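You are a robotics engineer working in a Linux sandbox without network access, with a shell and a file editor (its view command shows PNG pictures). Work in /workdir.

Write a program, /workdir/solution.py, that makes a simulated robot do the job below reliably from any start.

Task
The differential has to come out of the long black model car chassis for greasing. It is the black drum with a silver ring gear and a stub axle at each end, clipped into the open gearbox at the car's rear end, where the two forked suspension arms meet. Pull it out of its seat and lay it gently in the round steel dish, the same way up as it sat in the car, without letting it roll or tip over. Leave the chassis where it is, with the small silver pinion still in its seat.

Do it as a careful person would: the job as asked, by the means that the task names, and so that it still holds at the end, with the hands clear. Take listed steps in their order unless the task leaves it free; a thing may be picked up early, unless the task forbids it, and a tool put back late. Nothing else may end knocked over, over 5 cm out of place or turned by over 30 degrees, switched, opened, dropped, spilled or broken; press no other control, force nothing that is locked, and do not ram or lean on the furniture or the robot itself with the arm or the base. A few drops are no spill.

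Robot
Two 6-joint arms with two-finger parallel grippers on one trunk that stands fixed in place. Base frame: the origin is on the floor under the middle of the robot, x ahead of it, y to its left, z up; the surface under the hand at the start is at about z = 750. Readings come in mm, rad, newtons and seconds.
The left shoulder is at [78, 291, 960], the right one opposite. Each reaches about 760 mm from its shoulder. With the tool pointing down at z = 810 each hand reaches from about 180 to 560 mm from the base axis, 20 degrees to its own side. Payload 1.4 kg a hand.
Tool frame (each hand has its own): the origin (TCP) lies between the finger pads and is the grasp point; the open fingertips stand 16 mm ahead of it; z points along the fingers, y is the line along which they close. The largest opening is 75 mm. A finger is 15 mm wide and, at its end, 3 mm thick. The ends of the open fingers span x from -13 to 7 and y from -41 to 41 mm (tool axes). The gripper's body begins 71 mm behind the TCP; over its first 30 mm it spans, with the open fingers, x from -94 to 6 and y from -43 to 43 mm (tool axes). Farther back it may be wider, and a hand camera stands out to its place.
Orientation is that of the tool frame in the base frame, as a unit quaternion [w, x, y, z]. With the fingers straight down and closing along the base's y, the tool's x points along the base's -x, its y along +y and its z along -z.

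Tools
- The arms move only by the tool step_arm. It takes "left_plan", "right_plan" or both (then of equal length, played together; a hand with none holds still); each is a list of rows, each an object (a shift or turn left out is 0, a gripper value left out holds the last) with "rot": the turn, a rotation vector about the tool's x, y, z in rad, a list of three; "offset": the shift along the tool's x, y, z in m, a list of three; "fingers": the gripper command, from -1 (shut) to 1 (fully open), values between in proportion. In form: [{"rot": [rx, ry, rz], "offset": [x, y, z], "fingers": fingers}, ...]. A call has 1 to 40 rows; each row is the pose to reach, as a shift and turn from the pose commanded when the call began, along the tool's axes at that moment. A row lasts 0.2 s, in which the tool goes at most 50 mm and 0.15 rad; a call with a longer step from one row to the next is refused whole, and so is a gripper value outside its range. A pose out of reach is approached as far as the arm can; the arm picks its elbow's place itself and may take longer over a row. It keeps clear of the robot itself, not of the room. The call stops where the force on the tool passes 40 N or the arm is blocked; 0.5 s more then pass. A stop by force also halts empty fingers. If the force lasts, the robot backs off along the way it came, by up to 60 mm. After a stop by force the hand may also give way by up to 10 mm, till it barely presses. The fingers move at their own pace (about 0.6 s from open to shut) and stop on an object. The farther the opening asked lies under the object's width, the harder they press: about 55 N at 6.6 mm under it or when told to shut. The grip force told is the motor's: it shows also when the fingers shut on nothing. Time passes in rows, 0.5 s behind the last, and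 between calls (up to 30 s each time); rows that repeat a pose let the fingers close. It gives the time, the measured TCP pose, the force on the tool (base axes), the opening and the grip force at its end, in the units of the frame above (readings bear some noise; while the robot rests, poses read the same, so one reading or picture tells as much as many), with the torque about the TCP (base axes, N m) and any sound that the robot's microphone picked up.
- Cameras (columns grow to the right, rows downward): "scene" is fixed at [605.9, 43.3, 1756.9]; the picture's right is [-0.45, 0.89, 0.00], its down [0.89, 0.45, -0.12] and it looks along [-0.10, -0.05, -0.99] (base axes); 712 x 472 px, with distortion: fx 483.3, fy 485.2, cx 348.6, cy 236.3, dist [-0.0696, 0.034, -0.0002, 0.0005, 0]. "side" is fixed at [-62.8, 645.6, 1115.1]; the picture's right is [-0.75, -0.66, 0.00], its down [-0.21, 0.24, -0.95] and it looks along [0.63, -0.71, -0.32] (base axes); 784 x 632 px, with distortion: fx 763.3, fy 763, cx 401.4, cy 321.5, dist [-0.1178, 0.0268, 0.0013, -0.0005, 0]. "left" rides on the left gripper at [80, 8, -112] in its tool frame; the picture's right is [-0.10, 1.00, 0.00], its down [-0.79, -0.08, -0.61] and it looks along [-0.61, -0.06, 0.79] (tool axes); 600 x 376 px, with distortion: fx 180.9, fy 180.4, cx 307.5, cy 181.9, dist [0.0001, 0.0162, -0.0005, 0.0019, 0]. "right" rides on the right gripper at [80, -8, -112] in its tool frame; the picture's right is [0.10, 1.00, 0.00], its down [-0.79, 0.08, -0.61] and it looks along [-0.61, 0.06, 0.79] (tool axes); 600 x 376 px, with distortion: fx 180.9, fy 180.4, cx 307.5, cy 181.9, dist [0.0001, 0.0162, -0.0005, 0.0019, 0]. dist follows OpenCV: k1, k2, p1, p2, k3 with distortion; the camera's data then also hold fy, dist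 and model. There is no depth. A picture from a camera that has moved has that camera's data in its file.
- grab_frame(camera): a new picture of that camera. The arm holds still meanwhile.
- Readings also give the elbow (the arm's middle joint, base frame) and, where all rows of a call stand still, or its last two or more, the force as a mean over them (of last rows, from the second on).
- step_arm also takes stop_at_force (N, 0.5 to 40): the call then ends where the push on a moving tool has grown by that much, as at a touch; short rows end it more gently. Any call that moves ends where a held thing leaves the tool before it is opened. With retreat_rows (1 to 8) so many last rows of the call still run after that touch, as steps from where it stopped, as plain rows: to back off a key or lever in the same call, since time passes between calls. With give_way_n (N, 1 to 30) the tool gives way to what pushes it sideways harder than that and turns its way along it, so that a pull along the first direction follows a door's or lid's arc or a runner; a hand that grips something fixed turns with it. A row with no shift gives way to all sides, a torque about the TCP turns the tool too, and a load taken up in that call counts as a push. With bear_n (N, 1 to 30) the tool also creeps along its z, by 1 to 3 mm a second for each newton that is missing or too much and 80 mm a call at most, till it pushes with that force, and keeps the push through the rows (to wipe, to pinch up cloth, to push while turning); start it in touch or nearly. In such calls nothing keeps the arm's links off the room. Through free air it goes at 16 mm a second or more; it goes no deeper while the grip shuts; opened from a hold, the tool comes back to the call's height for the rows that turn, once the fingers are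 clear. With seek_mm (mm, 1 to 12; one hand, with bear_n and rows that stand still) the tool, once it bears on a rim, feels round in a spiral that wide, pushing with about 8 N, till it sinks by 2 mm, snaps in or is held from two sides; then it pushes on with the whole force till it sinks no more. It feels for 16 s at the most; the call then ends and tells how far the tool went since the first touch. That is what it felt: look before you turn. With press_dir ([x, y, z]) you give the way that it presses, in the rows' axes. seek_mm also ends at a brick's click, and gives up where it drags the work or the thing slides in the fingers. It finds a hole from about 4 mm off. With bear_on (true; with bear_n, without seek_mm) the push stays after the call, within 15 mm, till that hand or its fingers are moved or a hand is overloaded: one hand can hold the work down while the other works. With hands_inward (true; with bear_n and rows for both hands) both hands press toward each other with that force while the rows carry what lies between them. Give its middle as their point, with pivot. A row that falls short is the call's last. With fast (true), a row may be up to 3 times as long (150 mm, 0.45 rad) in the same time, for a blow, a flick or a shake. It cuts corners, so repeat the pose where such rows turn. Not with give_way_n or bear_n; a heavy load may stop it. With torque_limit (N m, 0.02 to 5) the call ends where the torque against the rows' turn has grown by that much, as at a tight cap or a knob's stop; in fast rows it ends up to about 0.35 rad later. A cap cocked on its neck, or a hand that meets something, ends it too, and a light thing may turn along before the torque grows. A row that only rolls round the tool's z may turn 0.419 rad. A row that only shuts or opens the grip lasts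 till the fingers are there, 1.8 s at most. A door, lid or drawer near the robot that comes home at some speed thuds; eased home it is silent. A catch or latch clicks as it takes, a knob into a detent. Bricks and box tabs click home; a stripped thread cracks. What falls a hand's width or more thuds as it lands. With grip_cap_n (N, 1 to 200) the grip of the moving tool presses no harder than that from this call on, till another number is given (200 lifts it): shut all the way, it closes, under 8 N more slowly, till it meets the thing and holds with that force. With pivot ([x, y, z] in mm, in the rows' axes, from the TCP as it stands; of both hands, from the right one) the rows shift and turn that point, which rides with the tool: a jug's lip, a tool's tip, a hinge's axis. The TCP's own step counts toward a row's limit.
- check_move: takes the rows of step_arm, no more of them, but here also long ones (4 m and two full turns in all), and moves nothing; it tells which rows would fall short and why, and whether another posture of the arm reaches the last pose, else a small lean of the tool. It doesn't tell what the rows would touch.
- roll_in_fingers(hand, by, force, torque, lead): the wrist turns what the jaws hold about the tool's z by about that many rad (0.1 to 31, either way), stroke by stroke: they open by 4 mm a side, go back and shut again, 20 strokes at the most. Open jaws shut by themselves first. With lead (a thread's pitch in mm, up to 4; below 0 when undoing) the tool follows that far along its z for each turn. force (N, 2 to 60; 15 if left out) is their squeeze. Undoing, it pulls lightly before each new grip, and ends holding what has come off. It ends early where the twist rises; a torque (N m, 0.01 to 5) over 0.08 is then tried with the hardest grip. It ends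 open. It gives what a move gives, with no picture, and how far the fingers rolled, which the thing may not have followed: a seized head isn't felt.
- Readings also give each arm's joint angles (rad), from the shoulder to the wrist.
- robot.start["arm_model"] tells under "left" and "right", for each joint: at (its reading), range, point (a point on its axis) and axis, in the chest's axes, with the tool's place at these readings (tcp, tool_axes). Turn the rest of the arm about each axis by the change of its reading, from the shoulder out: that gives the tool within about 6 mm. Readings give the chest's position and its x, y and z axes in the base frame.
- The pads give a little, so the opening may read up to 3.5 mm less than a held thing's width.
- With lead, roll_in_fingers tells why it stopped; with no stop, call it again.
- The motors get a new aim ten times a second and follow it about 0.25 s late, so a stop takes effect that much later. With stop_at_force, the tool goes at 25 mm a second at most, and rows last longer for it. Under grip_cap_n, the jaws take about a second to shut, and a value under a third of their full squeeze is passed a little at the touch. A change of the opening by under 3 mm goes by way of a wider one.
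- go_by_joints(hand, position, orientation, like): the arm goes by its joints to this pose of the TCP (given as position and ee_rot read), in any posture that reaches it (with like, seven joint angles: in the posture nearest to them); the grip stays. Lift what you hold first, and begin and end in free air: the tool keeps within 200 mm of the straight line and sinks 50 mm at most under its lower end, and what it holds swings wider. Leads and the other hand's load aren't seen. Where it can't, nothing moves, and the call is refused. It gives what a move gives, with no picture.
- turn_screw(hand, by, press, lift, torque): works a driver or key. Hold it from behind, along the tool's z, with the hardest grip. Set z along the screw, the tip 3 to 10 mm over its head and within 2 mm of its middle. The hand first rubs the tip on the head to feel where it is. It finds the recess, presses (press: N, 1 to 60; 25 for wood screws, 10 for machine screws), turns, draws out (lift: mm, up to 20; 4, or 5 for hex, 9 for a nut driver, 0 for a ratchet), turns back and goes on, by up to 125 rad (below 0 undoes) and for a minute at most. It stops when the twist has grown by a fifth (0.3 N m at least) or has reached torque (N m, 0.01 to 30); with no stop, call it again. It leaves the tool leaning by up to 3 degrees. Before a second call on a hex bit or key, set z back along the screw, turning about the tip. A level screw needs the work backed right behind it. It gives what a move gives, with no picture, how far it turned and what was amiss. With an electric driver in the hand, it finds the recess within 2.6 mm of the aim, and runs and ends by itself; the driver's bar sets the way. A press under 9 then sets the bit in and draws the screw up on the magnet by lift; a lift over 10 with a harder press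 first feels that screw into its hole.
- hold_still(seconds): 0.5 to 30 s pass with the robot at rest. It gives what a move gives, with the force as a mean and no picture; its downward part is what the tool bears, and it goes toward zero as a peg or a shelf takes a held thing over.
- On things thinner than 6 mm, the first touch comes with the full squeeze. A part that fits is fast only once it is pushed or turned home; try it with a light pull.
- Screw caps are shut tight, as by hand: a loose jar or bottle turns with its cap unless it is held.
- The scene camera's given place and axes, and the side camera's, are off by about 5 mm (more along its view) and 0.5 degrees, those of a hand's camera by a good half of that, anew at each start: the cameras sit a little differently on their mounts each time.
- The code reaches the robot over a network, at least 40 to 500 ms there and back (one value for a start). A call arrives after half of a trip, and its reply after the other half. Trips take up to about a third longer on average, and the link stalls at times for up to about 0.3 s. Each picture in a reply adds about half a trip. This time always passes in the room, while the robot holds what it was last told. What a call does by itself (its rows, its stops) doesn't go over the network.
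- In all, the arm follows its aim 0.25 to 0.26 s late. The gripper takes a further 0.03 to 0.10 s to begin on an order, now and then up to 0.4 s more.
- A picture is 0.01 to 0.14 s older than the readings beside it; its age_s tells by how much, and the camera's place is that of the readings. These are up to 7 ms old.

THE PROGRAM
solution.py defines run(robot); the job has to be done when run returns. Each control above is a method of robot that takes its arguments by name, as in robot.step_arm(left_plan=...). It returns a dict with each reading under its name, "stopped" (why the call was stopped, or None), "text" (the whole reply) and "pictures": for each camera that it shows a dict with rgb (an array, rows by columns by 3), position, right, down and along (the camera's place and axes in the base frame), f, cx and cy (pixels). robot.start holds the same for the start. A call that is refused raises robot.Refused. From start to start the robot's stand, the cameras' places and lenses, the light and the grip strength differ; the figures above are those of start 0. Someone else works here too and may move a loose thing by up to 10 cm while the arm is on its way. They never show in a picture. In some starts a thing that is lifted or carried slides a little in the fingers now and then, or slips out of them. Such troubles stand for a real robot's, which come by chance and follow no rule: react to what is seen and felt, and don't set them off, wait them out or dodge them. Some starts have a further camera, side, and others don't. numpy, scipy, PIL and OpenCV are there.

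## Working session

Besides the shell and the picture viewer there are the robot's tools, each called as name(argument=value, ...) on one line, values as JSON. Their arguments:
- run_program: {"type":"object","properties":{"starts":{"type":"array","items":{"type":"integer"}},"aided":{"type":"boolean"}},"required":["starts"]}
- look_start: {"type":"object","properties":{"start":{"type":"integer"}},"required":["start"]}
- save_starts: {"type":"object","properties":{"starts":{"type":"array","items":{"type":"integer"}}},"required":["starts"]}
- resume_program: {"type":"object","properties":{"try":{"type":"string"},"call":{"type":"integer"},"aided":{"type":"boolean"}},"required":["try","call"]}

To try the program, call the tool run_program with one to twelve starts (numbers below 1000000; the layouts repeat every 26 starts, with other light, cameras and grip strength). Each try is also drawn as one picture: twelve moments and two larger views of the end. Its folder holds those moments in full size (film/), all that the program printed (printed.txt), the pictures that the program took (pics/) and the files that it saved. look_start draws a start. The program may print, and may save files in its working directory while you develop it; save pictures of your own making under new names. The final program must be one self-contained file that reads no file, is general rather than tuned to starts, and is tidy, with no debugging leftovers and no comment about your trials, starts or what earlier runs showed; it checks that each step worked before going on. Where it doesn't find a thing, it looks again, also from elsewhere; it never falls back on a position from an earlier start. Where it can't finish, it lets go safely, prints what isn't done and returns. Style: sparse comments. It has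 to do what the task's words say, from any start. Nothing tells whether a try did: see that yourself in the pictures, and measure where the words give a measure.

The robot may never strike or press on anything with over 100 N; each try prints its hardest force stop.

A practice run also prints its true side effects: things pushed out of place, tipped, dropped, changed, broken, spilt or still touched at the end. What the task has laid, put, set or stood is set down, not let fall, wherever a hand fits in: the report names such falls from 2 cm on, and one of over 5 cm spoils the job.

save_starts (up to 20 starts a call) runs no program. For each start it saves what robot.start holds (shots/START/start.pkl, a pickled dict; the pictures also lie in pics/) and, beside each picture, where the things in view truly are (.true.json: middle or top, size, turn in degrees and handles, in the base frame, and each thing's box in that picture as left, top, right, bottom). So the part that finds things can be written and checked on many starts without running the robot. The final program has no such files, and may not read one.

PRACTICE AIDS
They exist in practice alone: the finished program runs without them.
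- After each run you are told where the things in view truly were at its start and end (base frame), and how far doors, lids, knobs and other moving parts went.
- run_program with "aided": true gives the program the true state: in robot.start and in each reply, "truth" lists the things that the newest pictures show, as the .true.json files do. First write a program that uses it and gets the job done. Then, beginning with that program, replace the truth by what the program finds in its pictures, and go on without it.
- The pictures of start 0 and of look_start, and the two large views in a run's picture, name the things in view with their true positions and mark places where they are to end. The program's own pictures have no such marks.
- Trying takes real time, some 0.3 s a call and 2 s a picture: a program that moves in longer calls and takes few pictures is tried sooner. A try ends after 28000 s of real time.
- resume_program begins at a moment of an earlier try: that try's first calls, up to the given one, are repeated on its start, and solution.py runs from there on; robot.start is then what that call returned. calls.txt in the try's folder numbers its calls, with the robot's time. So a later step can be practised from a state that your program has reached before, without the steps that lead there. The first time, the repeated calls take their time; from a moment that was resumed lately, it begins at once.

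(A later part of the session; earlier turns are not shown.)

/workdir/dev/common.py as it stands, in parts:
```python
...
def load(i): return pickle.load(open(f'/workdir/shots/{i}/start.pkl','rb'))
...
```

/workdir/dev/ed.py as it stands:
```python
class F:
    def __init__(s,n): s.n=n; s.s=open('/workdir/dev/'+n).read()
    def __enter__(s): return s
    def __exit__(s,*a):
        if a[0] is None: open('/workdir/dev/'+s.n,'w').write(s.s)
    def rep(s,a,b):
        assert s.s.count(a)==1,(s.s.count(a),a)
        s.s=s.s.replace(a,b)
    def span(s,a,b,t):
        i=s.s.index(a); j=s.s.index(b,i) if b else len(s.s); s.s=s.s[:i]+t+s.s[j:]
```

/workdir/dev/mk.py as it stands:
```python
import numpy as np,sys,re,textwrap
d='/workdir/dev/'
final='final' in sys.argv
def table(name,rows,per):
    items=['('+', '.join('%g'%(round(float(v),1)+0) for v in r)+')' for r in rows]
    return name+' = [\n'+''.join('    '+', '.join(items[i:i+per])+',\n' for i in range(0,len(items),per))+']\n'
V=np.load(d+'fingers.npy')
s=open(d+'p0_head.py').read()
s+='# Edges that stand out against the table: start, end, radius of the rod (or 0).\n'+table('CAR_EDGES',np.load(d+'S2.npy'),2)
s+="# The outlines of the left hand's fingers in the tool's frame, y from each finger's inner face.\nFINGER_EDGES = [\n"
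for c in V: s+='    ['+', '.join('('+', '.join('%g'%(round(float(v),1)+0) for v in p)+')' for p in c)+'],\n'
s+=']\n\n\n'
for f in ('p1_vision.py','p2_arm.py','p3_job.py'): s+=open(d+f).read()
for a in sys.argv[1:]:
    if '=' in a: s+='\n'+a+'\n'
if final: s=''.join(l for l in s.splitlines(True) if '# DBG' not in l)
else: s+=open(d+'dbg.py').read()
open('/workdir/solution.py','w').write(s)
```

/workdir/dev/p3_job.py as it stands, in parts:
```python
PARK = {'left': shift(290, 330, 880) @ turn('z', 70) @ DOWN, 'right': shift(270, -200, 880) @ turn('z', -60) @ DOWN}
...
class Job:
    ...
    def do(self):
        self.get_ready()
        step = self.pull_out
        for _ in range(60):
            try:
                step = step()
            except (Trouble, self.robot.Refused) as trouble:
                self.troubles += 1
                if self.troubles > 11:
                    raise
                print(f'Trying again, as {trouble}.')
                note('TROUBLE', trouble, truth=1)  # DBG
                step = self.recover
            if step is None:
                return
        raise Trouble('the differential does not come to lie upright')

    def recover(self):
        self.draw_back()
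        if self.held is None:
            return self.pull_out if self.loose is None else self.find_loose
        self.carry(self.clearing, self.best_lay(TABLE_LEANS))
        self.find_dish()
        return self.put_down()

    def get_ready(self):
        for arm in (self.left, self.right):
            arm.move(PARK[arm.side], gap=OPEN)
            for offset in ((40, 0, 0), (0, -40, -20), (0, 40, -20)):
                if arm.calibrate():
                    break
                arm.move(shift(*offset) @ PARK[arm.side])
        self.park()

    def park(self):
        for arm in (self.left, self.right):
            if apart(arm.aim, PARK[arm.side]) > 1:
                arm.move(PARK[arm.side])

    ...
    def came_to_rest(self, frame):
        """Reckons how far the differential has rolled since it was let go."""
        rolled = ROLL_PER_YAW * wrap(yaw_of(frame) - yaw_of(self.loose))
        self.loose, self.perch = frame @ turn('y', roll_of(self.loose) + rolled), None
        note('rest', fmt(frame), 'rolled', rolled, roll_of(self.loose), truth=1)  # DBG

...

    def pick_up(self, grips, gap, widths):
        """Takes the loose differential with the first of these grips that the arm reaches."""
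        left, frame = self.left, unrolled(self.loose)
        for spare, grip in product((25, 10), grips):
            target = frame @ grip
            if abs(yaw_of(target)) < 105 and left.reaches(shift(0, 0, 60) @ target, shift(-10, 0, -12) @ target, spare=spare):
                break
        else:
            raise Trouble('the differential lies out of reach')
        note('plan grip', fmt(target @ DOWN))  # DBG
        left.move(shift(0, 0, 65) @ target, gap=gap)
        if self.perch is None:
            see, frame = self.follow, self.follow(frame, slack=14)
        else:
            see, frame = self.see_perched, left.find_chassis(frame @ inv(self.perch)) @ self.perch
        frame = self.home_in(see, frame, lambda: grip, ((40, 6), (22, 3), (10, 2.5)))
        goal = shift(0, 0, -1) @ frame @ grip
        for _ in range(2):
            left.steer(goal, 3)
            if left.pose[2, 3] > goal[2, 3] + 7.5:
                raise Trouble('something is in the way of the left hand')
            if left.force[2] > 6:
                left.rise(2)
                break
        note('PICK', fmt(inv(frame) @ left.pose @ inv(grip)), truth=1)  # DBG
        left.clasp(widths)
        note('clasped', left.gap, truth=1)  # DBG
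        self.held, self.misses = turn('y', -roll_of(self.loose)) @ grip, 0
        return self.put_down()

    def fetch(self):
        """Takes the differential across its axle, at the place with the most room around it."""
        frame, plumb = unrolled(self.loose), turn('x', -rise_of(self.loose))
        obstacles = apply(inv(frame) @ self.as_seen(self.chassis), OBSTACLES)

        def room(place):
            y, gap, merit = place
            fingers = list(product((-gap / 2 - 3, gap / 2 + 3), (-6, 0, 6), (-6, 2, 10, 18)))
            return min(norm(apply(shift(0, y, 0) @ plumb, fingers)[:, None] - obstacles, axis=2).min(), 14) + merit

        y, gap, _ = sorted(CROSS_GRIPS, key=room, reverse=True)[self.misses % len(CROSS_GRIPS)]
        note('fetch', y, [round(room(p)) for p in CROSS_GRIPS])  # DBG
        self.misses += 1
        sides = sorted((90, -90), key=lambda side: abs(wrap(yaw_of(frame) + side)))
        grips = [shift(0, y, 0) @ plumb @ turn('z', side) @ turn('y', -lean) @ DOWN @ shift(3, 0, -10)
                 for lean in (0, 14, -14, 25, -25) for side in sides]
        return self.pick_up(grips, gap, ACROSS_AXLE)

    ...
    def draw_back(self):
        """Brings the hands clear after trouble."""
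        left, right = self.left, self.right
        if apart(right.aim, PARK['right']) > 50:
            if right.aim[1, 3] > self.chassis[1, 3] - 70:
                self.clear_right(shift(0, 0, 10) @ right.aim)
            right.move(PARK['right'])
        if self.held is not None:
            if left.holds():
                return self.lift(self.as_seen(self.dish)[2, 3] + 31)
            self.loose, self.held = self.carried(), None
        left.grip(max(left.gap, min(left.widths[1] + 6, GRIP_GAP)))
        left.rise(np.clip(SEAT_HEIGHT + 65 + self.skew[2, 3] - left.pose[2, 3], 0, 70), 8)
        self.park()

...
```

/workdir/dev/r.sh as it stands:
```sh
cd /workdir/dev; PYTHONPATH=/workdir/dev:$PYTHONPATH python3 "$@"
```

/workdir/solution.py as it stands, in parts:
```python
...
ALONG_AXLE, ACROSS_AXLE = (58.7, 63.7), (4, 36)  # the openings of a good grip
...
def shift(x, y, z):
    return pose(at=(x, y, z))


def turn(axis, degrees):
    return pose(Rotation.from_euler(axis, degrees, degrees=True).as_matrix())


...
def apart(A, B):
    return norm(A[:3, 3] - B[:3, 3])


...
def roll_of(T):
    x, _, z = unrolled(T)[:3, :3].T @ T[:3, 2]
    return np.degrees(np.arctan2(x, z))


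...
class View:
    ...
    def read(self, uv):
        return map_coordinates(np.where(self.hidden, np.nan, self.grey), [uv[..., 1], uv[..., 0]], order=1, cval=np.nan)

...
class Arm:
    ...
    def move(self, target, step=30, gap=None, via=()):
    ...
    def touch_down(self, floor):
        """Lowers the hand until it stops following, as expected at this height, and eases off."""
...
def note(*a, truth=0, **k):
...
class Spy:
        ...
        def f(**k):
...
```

View /tmp/cmp.png

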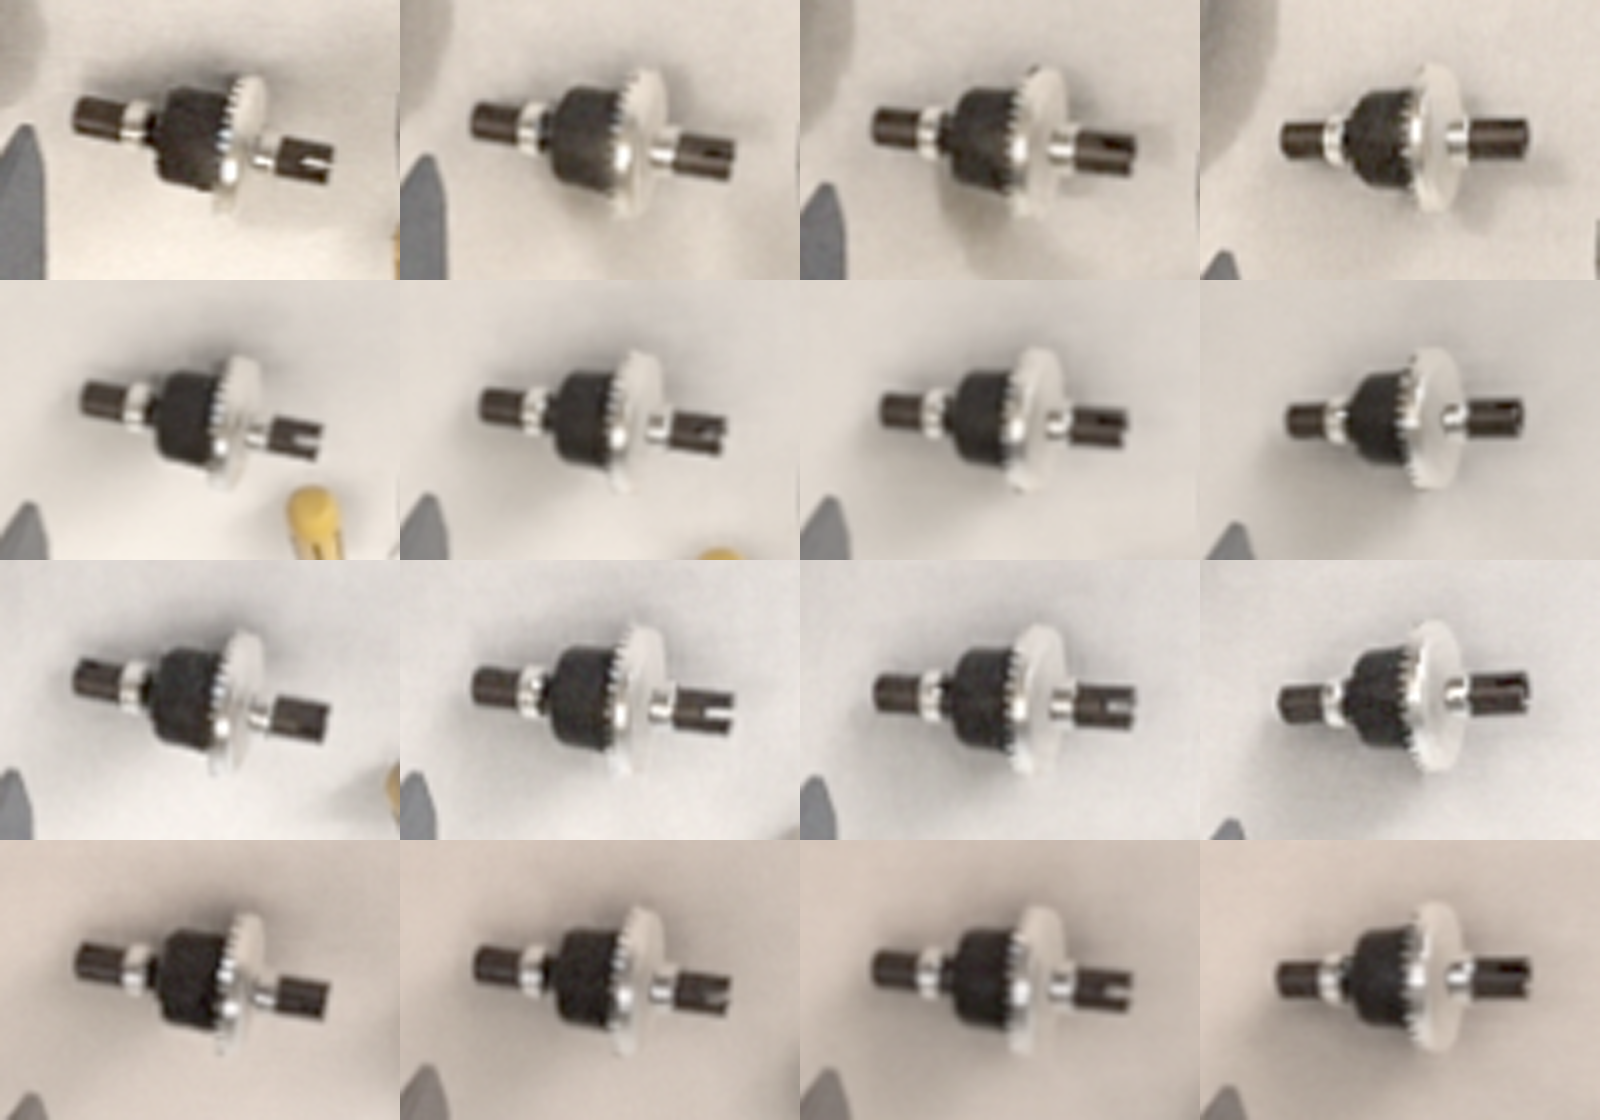

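```bash
cd /workdir; sed -n '/^92.3 rest/,/^143.2/p' runs/036_start110/notes.txt | cut -c1-170; cat > /tmp/c.py <<'E'
from vis import *
import cv2
fr=[]
for r in ('036_start110','036_start106'):
    L=pickle.load(open('/workdir/runs/%s/log.pkl'%r,'rb'))
    for k in [i for i,e in enumerate(L) if e['kind']=='note' and e['a'][0]=='PICK'][:2]:
        j=max(q for q in range(k) if L[q]['kind']=='grab_frame')
        p=L[j]['reply']['pictures']['left']
        fr.append(cv2.resize(p['rgb'][60:300,160:460],None,fx=2.5,fy=2.5,interpolation=cv2.INTER_CUBIC))
        print([(L[q]['reply']['left_position'],L[q]['reply']['left_ft_force'],L[q]['reply']['left_finger_gap']) for q in range(j,k+3) if L[q]['kind']=='step_arm'])
cv2.imwrite('/tmp/cmp.png',np.vstack([np.hstack(fr[:2]),np.hstack(fr[2:4])])[...,::-1])
E
bash dev/r.sh /tmp/c.py
```

```text
92.3 rest [13.7, -10.6, -74.9, 383.1, 146.0, 769.7] rolled 202.63 -158.16 TRUE [384 150 764] yaw -74 rise 16 roll -128
92.3 fetch -24 [5, 3, 11, 14] 
92.3 plan grip [0.0, -0.0, 14.5, 357.8, 139.5, 773.0] 
95.6 diff 0.59 [1.2, 0.0, 0.1, 0.3, -0.5, 1.1] rise 17 
97.8 diff 0.49 [0.4, 0.1, 0.3, 1.0, -0.2, -1.7] rise 17 
100.2 diff 0.41 [1.3, 0.0, 0.0, -0.8, -0.2, 0.5] rise 18 
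102.9 diff 0.38 [-2.4, 0.0, 0.0, -0.9, -0.4, 0.7] rise 16 
106.8 PICK [0.1, -0.0, 0.2, 0.2, 1.7, -2.5] TRUE [384 150 764] yaw -74 rise 16 roll -128
108.8 TROUBLE the fingers have missed their hold TRUE [392 146 764] yaw -76 rise 17 roll -108
119.4 changes [[387.0, 166.0, 769.0], [459.0, 96.0, 769.0]] [0.39100000262260437, 0.050999999046325684] TRUE [383 165 764] yaw -50 rise 17 roll 161
119.4 found dish {'dish': np.float32(0.7411021), 'room': np.float32(71.119385), 'car': 0.774825394153595, 'heat': [0.39100000262260437, 0.050999999046325684]} [0.0, 0.0, 
123.6 diff 0.67 [13.9, -6.3, -51.0, -0.5, 4.0, -4.4] rise 14 
123.6 rest [13.5, -6.5, -51.4, 381.1, 162.2, 769.7] rolled -63.12 138.72 TRUE [383 165 764] yaw -50 rise 17 roll 161
123.6 fetch -24 [7, 16, 14, 14] 
123.6 plan grip [0.0, -0.0, 38.4, 360.5, 145.9, 773.7] 
127.4 diff 0.51 [-1.0, -0.1, -0.5, 1.2, 0.2, 3.5] rise 13 
129.5 diff 0.49 [0.1, 0.2, 0.7, 1.2, -1.9, -1.3] rise 13 
131.3 diff 0.47 [-0.4, 0.2, 0.8, -0.5, -1.1, 2.3] rise 13 
133.2 diff 0.46 [0.1, 0.0, 0.2, -0.7, 0.9, -1.4] rise 13 
135.1 diff 0.52 [-0.2, -0.1, -0.6, -0.3, 0.2, 1.0] rise 13 
137.4 diff 0.48 [-1.1, 0.0, 0.0, -0.2, -0.4, -0.3] rise 11 
141.2 PICK [-0.2, 0.0, -0.4, -1.7, -1.3, -2.4] TRUE [383 165 764] yaw -50 rise 17 roll 161
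143.2 TROUBLE the fingers have missed their hold TRUE [370 180 764] yaw -12 rise 16 roll -104
[([353.6, 140.6, 769.9], [-2.9, 1.9, 1.4], 23.9), ([358.7, 139.8, 771.1], [-0.7, -1.0, 0.7], 23.9), ([362.6, 136.1, 777.7], [1.4, -0.5, 4.5], 0.0)]
[([359.5, 144.0, 777.4], [-1.8, -0.7, 0.8], 24.3), ([357.0, 144.3, 775.6], [-3.3, 0.2, 1.3], 24.3), ([356.6, 143.8, 775.8], [-0.5, -0.7, 0.6], 0.0)]
[([351.4, -26.0, 778.0], [-1.6, 2.8, 0.7], 24.1), ([351.8, -24.9, 773.8], [-4.1, 5.1, 0.9], 24.1), ([352.1, -24.8, 773.8], [-3.2, 4.0, 1.5], 10.4)]
[([339.9, -34.9, 779.9], [2.7, -5.7, -2.0], 47.0), ([341.6, -35.0, 782.9], [-1.0, 2.2, -1.0], 47.0), ([342.1, -35.1, 783.1], [0.1, -0.3, 0.1], 32.2)]
```

View /tmp/cmp.png

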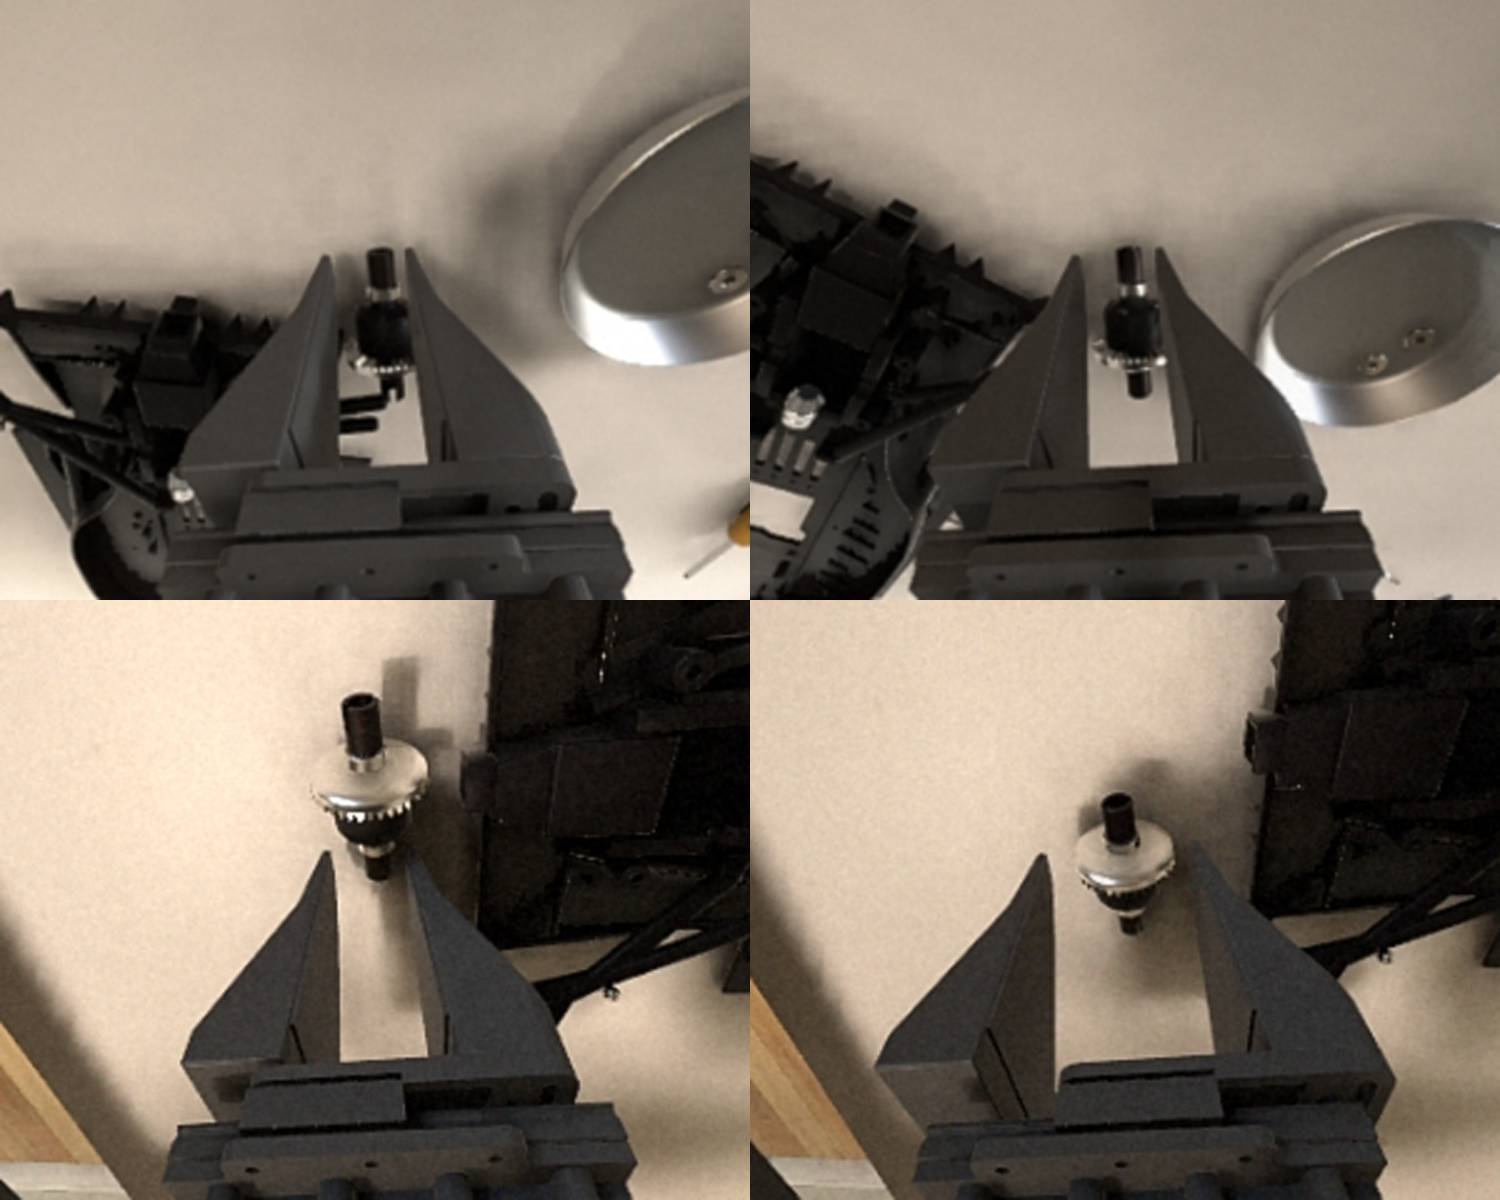

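```bash
cd /workdir; cat > /tmp/e.py <<'E'
from ed import F
with F('p3_job.py') as f:
    f.rep("""        self.get_ready()
        step = self.pull_out
""","""        step = self.get_ready
""")
    f.rep("""        self.draw_back()
        if self.held is None:
            return self.pull_out""","""        self.draw_back()
        if self.chassis is None:
            return self.get_ready
        if self.held is None:
            return self.pull_out""")
    f.rep("""                arm.move(shift(*offset) @ PARK[arm.side])
        self.park()
""","""                arm.move(shift(*offset) @ PARK[arm.side])
        self.park()
        return self.pull_out
""")
    f.rep("if right.aim[1, 3] > self.chassis[1, 3] - 70:","if self.chassis is not None and right.aim[1, 3] > self.chassis[1, 3] - 70:")
    f.rep("def pick_up(self, grips, gap, widths):","def pick_up(self, grips, gap, widths, to_ground=False):")
    f.rep("""        note('PICK',""","""        if to_ground:
            left.touch_down(goal[2, 3])
        note('PICK',""")
    f.rep("return self.pick_up(grips, gap, ACROSS_AXLE)","return self.pick_up(grips, gap, ACROSS_AXLE, to_ground=y < -20 and self.perch is None)")
    f.rep("""        self.loose, self.perch = frame @ turn('y', roll_of(self.loose) + rolled), None
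""","""        if apart(frame, self.loose) > 12:
            self.misses = 0
        self.loose, self.perch = frame @ turn('y', roll_of(self.loose) + rolled), None
""")
E
bash dev/r.sh /tmp/e.py; cd dev; python3 mk.py "DROPS=[15,45,70,100,130,170,210,260]"; python3 -c "import ast;ast.parse(open('/workdir/solution.py').read())"
```

```text
(no output)
```

run_program(starts=[106,110,115,116,117,118], aided=true)

```text
start 106: the program ran to its end; ended at 316 s after 245 calls; force stops 0; side effects: differential tipped; picture: runs/037_start106/film.png
truly, at the start (base frame, mm): model car chassis middle [642.0, 20.0, 766.0], turned -90.0 degrees; steel parts dish middle [330.0, 200.0, 760.0], turned -90.0 degrees; steel washer middle [348.0, 222.0, 755.0], turned -90.0 degrees; steel washer middle [327.0, 226.0, 755.0], turned -50.0 degrees; left suspension arm middle [453.0, 67.0, 777.0], turned to -0.0 degrees (shut 0.0, open 22.0); crown gear middle [456.0, 25.0, 782.0], turned to -0.0 degrees (shut 0.0, open 360.0); differential middle [456.0, 22.0, 782.0], turned -90.0 degrees; pinion shaft middle [481.0, 21.0, 782.0], turned to -0.0 degrees (shut 0.0, open 360.0); pinion in its bearings middle [482.0, 21.0, 782.0], turned -90.0 degrees; right suspension arm middle [452.0, -29.0, 779.0], turned to -0.0 degrees (shut 0.0, open 22.0); small screwdriver middle [536.0, 364.0, 758.0], turned 7.0 degrees; 3 mm silver hex key middle [512.0, 409.0, 751.0], turned -10.0 degrees; 2 mm black hex key middle [600.0, 125.0, 751.0], turned -102.0 degrees; white cap middle [610.0, 311.0, 758.0], turned 39.0 degrees; thread lock tube middle [629.0, 288.0, 756.0], turned 39.0 degrees; cocktail stick middle [673.0, 292.0, 751.0], turned -18.0 degrees
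truly, at the end (base frame, mm): model car chassis middle [641.0, 22.0, 766.0], turned -90.0 degrees; steel parts dish middle [327.0, 198.0, 760.0], turned -87.0 degrees; steel washer middle [324.0, 224.0, 755.0], turned -47.0 degrees; crown gear middle [326.0, 202.0, 769.0], turned to -47.4 degrees (shut 0.0, open 360.0); steel washer middle [345.0, 221.0, 755.0], turned -87.0 degrees; differential middle [326.0, 199.0, 768.0], turned -86.0 degrees; small screwdriver middle [536.0, 364.0, 758.0], turned 7.0 degrees; 3 mm silver hex key middle [512.0, 409.0, 751.0], turned -10.0 degrees; right suspension arm middle [451.0, -27.0, 779.0], turned to -0.0 degrees (shut 0.0, open 22.0); wheel nut middle [465.0, -415.0, 780.0], turned -70.0 degrees; hub carrier middle [468.0, -414.0, 766.0], turned -70.0 degrees; drive shaft middle [528.0, -340.0, 753.0], turned -94.0 degrees; left suspension arm middle [452.0, 69.0, 777.0], turned to -0.0 degrees (shut 0.0, open 22.0); pinion shaft middle [480.0, 22.0, 782.0], turned to 7.6 degrees (shut 0.0, open 360.0); pinion in its bearings middle [481.0, 22.0, 782.0], turned -90.0 degrees; drive shaft middle [550.0, -340.0, 753.0], turned -84.0 degrees
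truly, parts that move: left suspension arm turns from 0 (shut) to 22 (open) degrees: -0 at the start, -0 to -0 on the way, -0 at the end; crown gear turns from 0 (shut) to 360 (open) degrees: -0 at the start, -47.4 to 5 on the way, -47.4 at the end; pinion shaft turns from 0 (shut) to 360 (open) degrees: -0 at the start, -0 to 7.6 on the way, 7.6 at the end; right suspension arm turns from 0 (shut) to 22 (open) degrees: -0 at the start, -0 to -0 on the way, -0 at the end; parts scale tare button slides from 0 (shut) to 2 (open) mm: -0 at the start, -0 to -0 on the way, -0 at the end
Trying again, as the left arm stopped in row 4 (left hand): the held thing left the tool.
Trying again, as the left arm forced drop.
The differential lies in the dish.

start 110: the program ran to its end; ended at 576 s after 403 calls; force stops 0; side effects: none; picture: runs/037_start110/film.png
truly, at the start (base frame, mm): model car chassis middle [642.0, 70.0, 766.0], turned -90.0 degrees; steel parts dish middle [330.0, 250.0, 760.0], turned -90.0 degrees; steel washer middle [348.0, 272.0, 755.0], turned -90.0 degrees; steel washer middle [327.0, 276.0, 755.0], turned -50.0 degrees; left suspension arm middle [453.0, 117.0, 777.0], turned to -0.0 degrees (shut 0.0, open 22.0); right suspension arm middle [452.0, 21.0, 779.0], turned to -0.0 degrees (shut 0.0, open 22.0); crown gear middle [456.0, 75.0, 782.0], turned to -0.0 degrees (shut 0.0, open 360.0); differential middle [456.0, 72.0, 782.0], turned -90.0 degrees; pinion shaft middle [481.0, 71.0, 782.0], turned to -0.0 degrees (shut 0.0, open 360.0); pinion in its bearings middle [482.0, 71.0, 782.0], turned -90.0 degrees; small screwdriver middle [536.0, 414.0, 758.0], turned 7.0 degrees; 3 mm silver hex key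 middle [512.0, 459.0, 751.0], turned -10.0 degrees; 2 mm black hex key middle [600.0, 175.0, 751.0], turned -102.0 degrees; white cap middle [610.0, 361.0, 758.0], turned 39.0 degrees; thread lock tube middle [629.0, 338.0, 756.0], turned 39.0 degrees; drive shaft middle [528.0, -290.0, 753.0], turned -94.0 degrees
truly, at the end (base frame, mm): model car chassis middle [642.0, 69.0, 766.0], turned -90.0 degrees; steel parts dish middle [330.0, 250.0, 760.0], turned -90.0 degrees; steel washer middle [327.0, 276.0, 755.0], turned -50.0 degrees; crown gear middle [333.0, 251.0, 769.0], turned to -0.9 degrees (shut 0.0, open 360.0); differential middle [333.0, 249.0, 768.0], turned -90.0 degrees; steel washer middle [348.0, 272.0, 755.0], turned -90.0 degrees; small screwdriver middle [536.0, 414.0, 758.0], turned 7.0 degrees; wheel nut middle [465.0, -365.0, 780.0], turned -70.0 degrees; 3 mm silver hex key middle [512.0, 459.0, 751.0], turned -10.0 degrees; hub carrier middle [468.0, -364.0, 766.0], turned -70.0 degrees; left suspension arm middle [452.0, 116.0, 777.0], turned to -0.0 degrees (shut 0.0, open 22.0); right suspension arm middle [451.0, 21.0, 779.0], turned to -0.0 degrees (shut 0.0, open 22.0); drive shaft middle [528.0, -290.0, 753.0], turned -94.0 degrees; wheel nut middle [465.0, -410.0, 780.0], turned -120.0 degrees; hub carrier middle [467.0, -412.0, 766.0], turned -120.0 degrees; drive shaft middle [550.0, -290.0, 753.0], turned -84.0 degrees
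truly, parts that move: left suspension arm turns from 0 (shut) to 22 (open) degrees: -0 at the start, -0 to -0 on the way, -0 at the end; right suspension arm turns from 0 (shut) to 22 (open) degrees: -0 at the start, -0 to -0 on the way, -0 at the end; crown gear turns from 0 (shut) to 360 (open) degrees: -0 at the start, -0.9 to 3.6 on the way, -0.9 at the end; pinion shaft turns from 0 (shut) to 360 (open) degrees: -0 at the start, -0 to 0.5 on the way, 0.4 at the end; parts scale tare button slides from 0 (shut) to 2 (open) mm: -0 at the start, -0 to -0 on the way, -0 at the end
Trying again, as the left arm forced drop.
Trying again, as the left arm stopped in row 1 (left hand): the held thing left the tool.
Trying again, as the left arm stopped in row 1 (left hand): the held thing left the tool.
The differential lies in the dish.

start 115: the program ran to its end; ended at 474 s after 391 calls; force stops 0; side effects: none; picture: runs/037_start115/film.png
truly, at the start (base frame, mm): model car chassis middle [642.0, 20.0, 766.0], turned -90.0 degrees; steel parts dish middle [330.0, 200.0, 760.0], turned -90.0 degrees; steel washer middle [348.0, 222.0, 755.0], turned -90.0 degrees; steel washer middle [327.0, 226.0, 755.0], turned -50.0 degrees; left suspension arm middle [453.0, 67.0, 777.0], turned to -0.0 degrees (shut 0.0, open 22.0); crown gear middle [456.0, 25.0, 782.0], turned to -0.0 degrees (shut 0.0, open 360.0); differential middle [456.0, 22.0, 782.0], turned -90.0 degrees; pinion shaft middle [481.0, 21.0, 782.0], turned to -0.0 degrees (shut 0.0, open 360.0); pinion in its bearings middle [482.0, 21.0, 782.0], turned -90.0 degrees; right suspension arm middle [452.0, -29.0, 779.0], turned to -0.0 degrees (shut 0.0, open 22.0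); small screwdriver middle [536.0, 364.0, 758.0], turned 7.0 degrees; 2 mm black hex key middle [600.0, 125.0, 751.0], turned -102.0 degrees; 3 mm silver hex key middle [512.0, 409.0, 751.0], turned -10.0 degrees; white cap middle [610.0, 311.0, 758.0], turned 39.0 degrees; thread lock tube middle [629.0, 288.0, 756.0], turned 39.0 degrees; cocktail stick middle [673.0, 292.0, 751.0], turned -18.0 degrees
truly, at the end (base frame, mm): model car chassis middle [642.0, 20.0, 766.0], turned -90.0 degrees; steel parts dish middle [330.0, 200.0, 760.0], turned -90.0 degrees; steel washer middle [327.0, 226.0, 755.0], turned -50.0 degrees; crown gear middle [335.0, 202.0, 769.0], turned to 2.6 degrees (shut 0.0, open 360.0); steel washer middle [348.0, 222.0, 755.0], turned -90.0 degrees; differential middle [335.0, 199.0, 768.0], turned -91.0 degrees; small screwdriver middle [536.0, 364.0, 758.0], turned 7.0 degrees; 3 mm silver hex key middle [512.0, 409.0, 751.0], turned -10.0 degrees; right suspension arm middle [452.0, -29.0, 779.0], turned to -0.0 degrees (shut 0.0, open 22.0); hub carrier middle [468.0, -414.0, 766.0], turned -70.0 degrees; pinion shaft middle [481.0, 21.0, 782.0], turned to 0.1 degrees (shut 0.0, open 360.0); pinion in its bearings middle [482.0, 21.0, 782.0], turned -90.0 degrees; drive shaft middle [528.0, -340.0, 753.0], turned -94.0 degrees; left suspension arm middle [453.0, 67.0, 777.0], turned to -0.0 degrees (shut 0.0, open 22.0); drive shaft middle [550.0, -340.0, 753.0], turned -84.0 degrees; white cap middle [610.0, 311.0, 758.0], turned 39.0 degrees
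truly, parts that move: left suspension arm turns from 0 (shut) to 22 (open) degrees: -0 at the start, -0 to -0 on the way, -0 at the end; crown gear turns from 0 (shut) to 360 (open) degrees: -0 at the start, -0 to 3.2 on the way, 2.6 at the end; pinion shaft turns from 0 (shut) to 360 (open) degrees: -0 at the start, -0.1 to 0.1 on the way, 0.1 at the end; right suspension arm turns from 0 (shut) to 22 (open) degrees: -0 at the start, -0 to -0 on the way, -0 at the end; parts scale tare button slides from 0 (shut) to 2 (open) mm: -0 at the start, -0 to -0 on the way, -0 at the end
Trying again, as the left arm forced drop.
Trying again, as the left arm stopped in row 9 (left hand): the held thing left the tool.
The differential lies in the dish.

start 116: the program ran to its end; ended at 258 s after 170 calls; force stops 0; side effects: none; picture: runs/037_start116/film.png
truly, at the start (base frame, mm): model car chassis middle [592.0, 20.0, 766.0], turned -90.0 degrees; steel parts dish middle [280.0, 200.0, 760.0], turned -90.0 degrees; steel washer middle [298.0, 222.0, 755.0], turned -90.0 degrees; steel washer middle [277.0, 226.0, 755.0], turned -50.0 degrees; left suspension arm middle [403.0, 67.0, 777.0], turned to -0.0 degrees (shut 0.0, open 22.0); right suspension arm middle [402.0, -29.0, 779.0], turned to -0.0 degrees (shut 0.0, open 22.0); crown gear middle [406.0, 25.0, 782.0], turned to -0.0 degrees (shut 0.0, open 360.0); differential middle [406.0, 22.0, 782.0], turned -90.0 degrees; pinion shaft middle [431.0, 21.0, 782.0], turned to -0.0 degrees (shut 0.0, open 360.0); pinion in its bearings middle [432.0, 21.0, 782.0], turned -90.0 degrees; small screwdriver middle [486.0, 364.0, 758.0], turned 7.0 degrees; 2 mm black hex key middle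 [550.0, 125.0, 751.0], turned -102.0 degrees; 3 mm silver hex key middle [462.0, 409.0, 751.0], turned -10.0 degrees; white cap middle [560.0, 311.0, 758.0], turned 39.0 degrees; drive shaft middle [478.0, -340.0, 753.0], turned -94.0 degrees; thread lock tube middle [579.0, 288.0, 756.0], turned 39.0 degrees
truly, at the end (base frame, mm): model car chassis middle [592.0, 20.0, 766.0], turned -90.0 degrees; steel parts dish middle [281.0, 200.0, 760.0], turned -90.0 degrees; steel washer middle [278.0, 226.0, 755.0], turned -50.0 degrees; steel washer middle [299.0, 222.0, 755.0], turned -90.0 degrees; crown gear middle [286.0, 200.0, 769.0], turned to 0.7 degrees (shut 0.0, open 360.0); differential middle [284.0, 199.0, 768.0], turned -146.0 degrees; small screwdriver middle [486.0, 364.0, 758.0], turned 7.0 degrees; 3 mm silver hex key middle [462.0, 409.0, 751.0], turned -10.0 degrees; right suspension arm middle [401.0, -28.0, 779.0], turned to -0.0 degrees (shut 0.0, open 22.0); drive shaft middle [478.0, -340.0, 753.0], turned -94.0 degrees; hub carrier middle [418.0, -414.0, 766.0], turned -70.0 degrees; pinion shaft middle [431.0, 21.0, 782.0], turned to 0.2 degrees (shut 0.0, open 360.0); pinion in its bearings middle [432.0, 21.0, 782.0], turned -90.0 degrees; drive shaft middle [500.0, -340.0, 753.0], turned -84.0 degrees; white cap middle [560.0, 311.0, 758.0], turned 39.0 degrees; art brush middle [515.0, 480.0, 755.0], turned 2.0 degrees
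truly, parts that move: left suspension arm turns from 0 (shut) to 22 (open) degrees: -0 at the start, -0 to -0 on the way, -0 at the end; right suspension arm turns from 0 (shut) to 22 (open) degrees: -0 at the start, -0 to -0 on the way, -0 at the end; crown gear turns from 0 (shut) to 360 (open) degrees: -0 at the start, -0 to 0.7 on the way, 0.7 at the end; pinion shaft turns from 0 (shut) to 360 (open) degrees: -0 at the start, -0 to 0.4 on the way, 0.2 at the end; parts scale tare button slides from 0 (shut) to 2 (open) mm: -0 at the start, -0 to -0 on the way, -0 at the end
Trying again, as the left arm forced drop.
The differential lies in the dish.

start 117: the program ran to its end; ended at 558 s after 454 calls; force stops 0; side effects: none; picture: runs/037_start117/film.png
truly, at the start (base frame, mm): model car chassis middle [642.0, 20.0, 766.0], turned -90.0 degrees; steel parts dish middle [330.0, 200.0, 760.0], turned -90.0 degrees; right suspension arm middle [452.0, -29.0, 779.0], turned to -0.0 degrees (shut 0.0, open 22.0); steel washer middle [327.0, 226.0, 755.0], turned -50.0 degrees; steel washer middle [348.0, 222.0, 755.0], turned -90.0 degrees; differential middle [456.0, 22.0, 782.0], turned -90.0 degrees; crown gear middle [456.0, 25.0, 782.0], turned to -0.0 degrees (shut 0.0, open 360.0); pinion shaft middle [481.0, 21.0, 782.0], turned to -0.0 degrees (shut 0.0, open 360.0); pinion in its bearings middle [482.0, 21.0, 782.0], turned -90.0 degrees; left suspension arm middle [453.0, 67.0, 777.0], turned to -0.0 degrees (shut 0.0, open 22.0); drive shaft middle [528.0, -340.0, 753.0], turned -94.0 degrees; small screwdriver middle [536.0, 364.0, 758.0], turned 7.0 degrees; drive shaft middle [550.0, -340.0, 753.0], turned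 -84.0 degrees; 2 mm black hex key middle [600.0, 125.0, 751.0], turned -102.0 degrees; hub carrier middle [468.0, -414.0, 766.0], turned -70.0 degrees; 3 mm silver hex key middle [512.0, 409.0, 751.0], turned -10.0 degrees
truly, at the end (base frame, mm): model car chassis middle [642.0, 20.0, 766.0], turned -90.0 degrees; steel parts dish middle [330.0, 200.0, 760.0], turned -90.0 degrees; steel washer middle [327.0, 226.0, 755.0], turned -50.0 degrees; crown gear middle [335.0, 203.0, 769.0], turned to 2.4 degrees (shut 0.0, open 360.0); steel washer middle [348.0, 222.0, 755.0], turned -90.0 degrees; differential middle [335.0, 200.0, 768.0], turned -90.0 degrees; small screwdriver middle [536.0, 364.0, 758.0], turned 7.0 degrees; 3 mm silver hex key middle [512.0, 409.0, 751.0], turned -10.0 degrees; right suspension arm middle [451.0, -28.0, 779.0], turned to -0.0 degrees (shut 0.0, open 22.0); hub carrier middle [468.0, -414.0, 766.0], turned -70.0 degrees; drive shaft middle [528.0, -340.0, 753.0], turned -94.0 degrees; pinion shaft middle [481.0, 21.0, 782.0], turned to 0.3 degrees (shut 0.0, open 360.0); pinion in its bearings middle [482.0, 21.0, 782.0], turned -90.0 degrees; left suspension arm middle [453.0, 68.0, 777.0], turned to -0.0 degrees (shut 0.0, open 22.0); drive shaft middle [550.0, -340.0, 753.0], turned -84.0 degrees; parts scale tare button middle [479.0, 595.0, 769.0], slid to -0.0 (shut 0.0, open 2.0)
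truly, parts that move: right suspension arm turns from 0 (shut) to 22 (open) degrees: -0 at the start, -0 to -0 on the way, -0 at the end; crown gear turns from 0 (shut) to 360 (open) degrees: -0 at the start, -0 to 6.3 on the way, 2.4 at the end; pinion shaft turns from 0 (shut) to 360 (open) degrees: -0 at the start, -0 to 0.3 on the way, 0.3 at the end; left suspension arm turns from 0 (shut) to 22 (open) degrees: -0 at the start, -0 to -0 on the way, -0 at the end; parts scale tare button slides from 0 (shut) to 2 (open) mm: -0 at the start, -0 to -0 on the way, -0 at the end
Trying again, as the left arm forced drop.
The differential lies in the dish.

start 118: the program ran to its end; ended at 370 s after 238 calls; force stops 0; side effects: none; picture: runs/037_start118/film.png
truly, at the start (base frame, mm): model car chassis middle [592.0, 20.0, 766.0], turned -90.0 degrees; steel parts dish middle [280.0, 200.0, 760.0], turned -90.0 degrees; steel washer middle [298.0, 222.0, 755.0], turned -90.0 degrees; steel washer middle [277.0, 226.0, 755.0], turned -50.0 degrees; left suspension arm middle [403.0, 67.0, 777.0], turned to -0.0 degrees (shut 0.0, open 22.0); crown gear middle [406.0, 25.0, 782.0], turned to -0.0 degrees (shut 0.0, open 360.0); differential middle [406.0, 22.0, 782.0], turned -90.0 degrees; right suspension arm middle [402.0, -29.0, 779.0], turned to -0.0 degrees (shut 0.0, open 22.0); pinion shaft middle [431.0, 21.0, 782.0], turned to -0.0 degrees (shut 0.0, open 360.0); pinion in its bearings middle [432.0, 21.0, 782.0], turned -90.0 degrees; 2 mm black hex key middle [550.0, 125.0, 751.0], turned -102.0 degrees; small screwdriver middle [486.0, 364.0, 758.0], turned 7.0 degrees; drive shaft middle [478.0, -340.0, 753.0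], turned -94.0 degrees; drive shaft middle [500.0, -340.0, 753.0], turned -84.0 degrees; 3 mm silver hex key middle [462.0, 409.0, 751.0], turned -10.0 degrees; white cap middle [560.0, 311.0, 758.0], turned 39.0 degrees
truly, at the end (base frame, mm): model car chassis middle [591.0, 21.0, 766.0], turned -90.0 degrees; steel parts dish middle [280.0, 199.0, 760.0], turned -90.0 degrees; steel washer middle [277.0, 225.0, 755.0], turned -50.0 degrees; steel washer middle [298.0, 222.0, 755.0], turned -90.0 degrees; crown gear middle [286.0, 198.0, 769.0], turned to 0.7 degrees (shut 0.0, open 360.0); differential middle [284.0, 197.0, 768.0], turned -149.0 degrees; small screwdriver middle [486.0, 364.0, 758.0], turned 7.0 degrees; 3 mm silver hex key middle [462.0, 409.0, 751.0], turned -10.0 degrees; right suspension arm middle [401.0, -27.0, 779.0], turned to -0.0 degrees (shut 0.0, open 22.0); drive shaft middle [478.0, -340.0, 753.0], turned -94.0 degrees; hub carrier middle [418.0, -414.0, 766.0], turned -70.0 degrees; pinion shaft middle [431.0, 22.0, 782.0], turned to 10.1 degrees (shut 0.0, open 360.0); pinion in its bearings middle [432.0, 22.0, 782.0], turned -90.0 degrees; white cap middle [560.0, 311.0, 758.0], turned 39.0 degrees; drive shaft middle [500.0, -340.0, 753.0], turned -84.0 degrees; left suspension arm middle [402.0, 68.0, 777.0], turned to -0.0 degrees (shut 0.0, open 22.0)
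truly, parts that move: left suspension arm turns from 0 (shut) to 22 (open) degrees: -0 at the start, -0 to -0 on the way, -0 at the end; crown gear turns from 0 (shut) to 360 (open) degrees: -0 at the start, -0.4 to 0.7 on the way, 0.7 at the end; right suspension arm turns from 0 (shut) to 22 (open) degrees: -0 at the start, -0 to -0 on the way, -0 at the end; pinion shaft turns from 0 (shut) to 360 (open) degrees: -0 at the start, -0 to 10.1 on the way, 10.1 at the end; parts scale tare button slides from 0 (shut) to 2 (open) mm: -0 at the start, -0 to -0 on the way, -0 at the end
Trying again, as the left arm forced drop.
Trying again, as the left arm stopped in row 12 (left hand): the held thing left the tool.
The differential lies in the dish.
```

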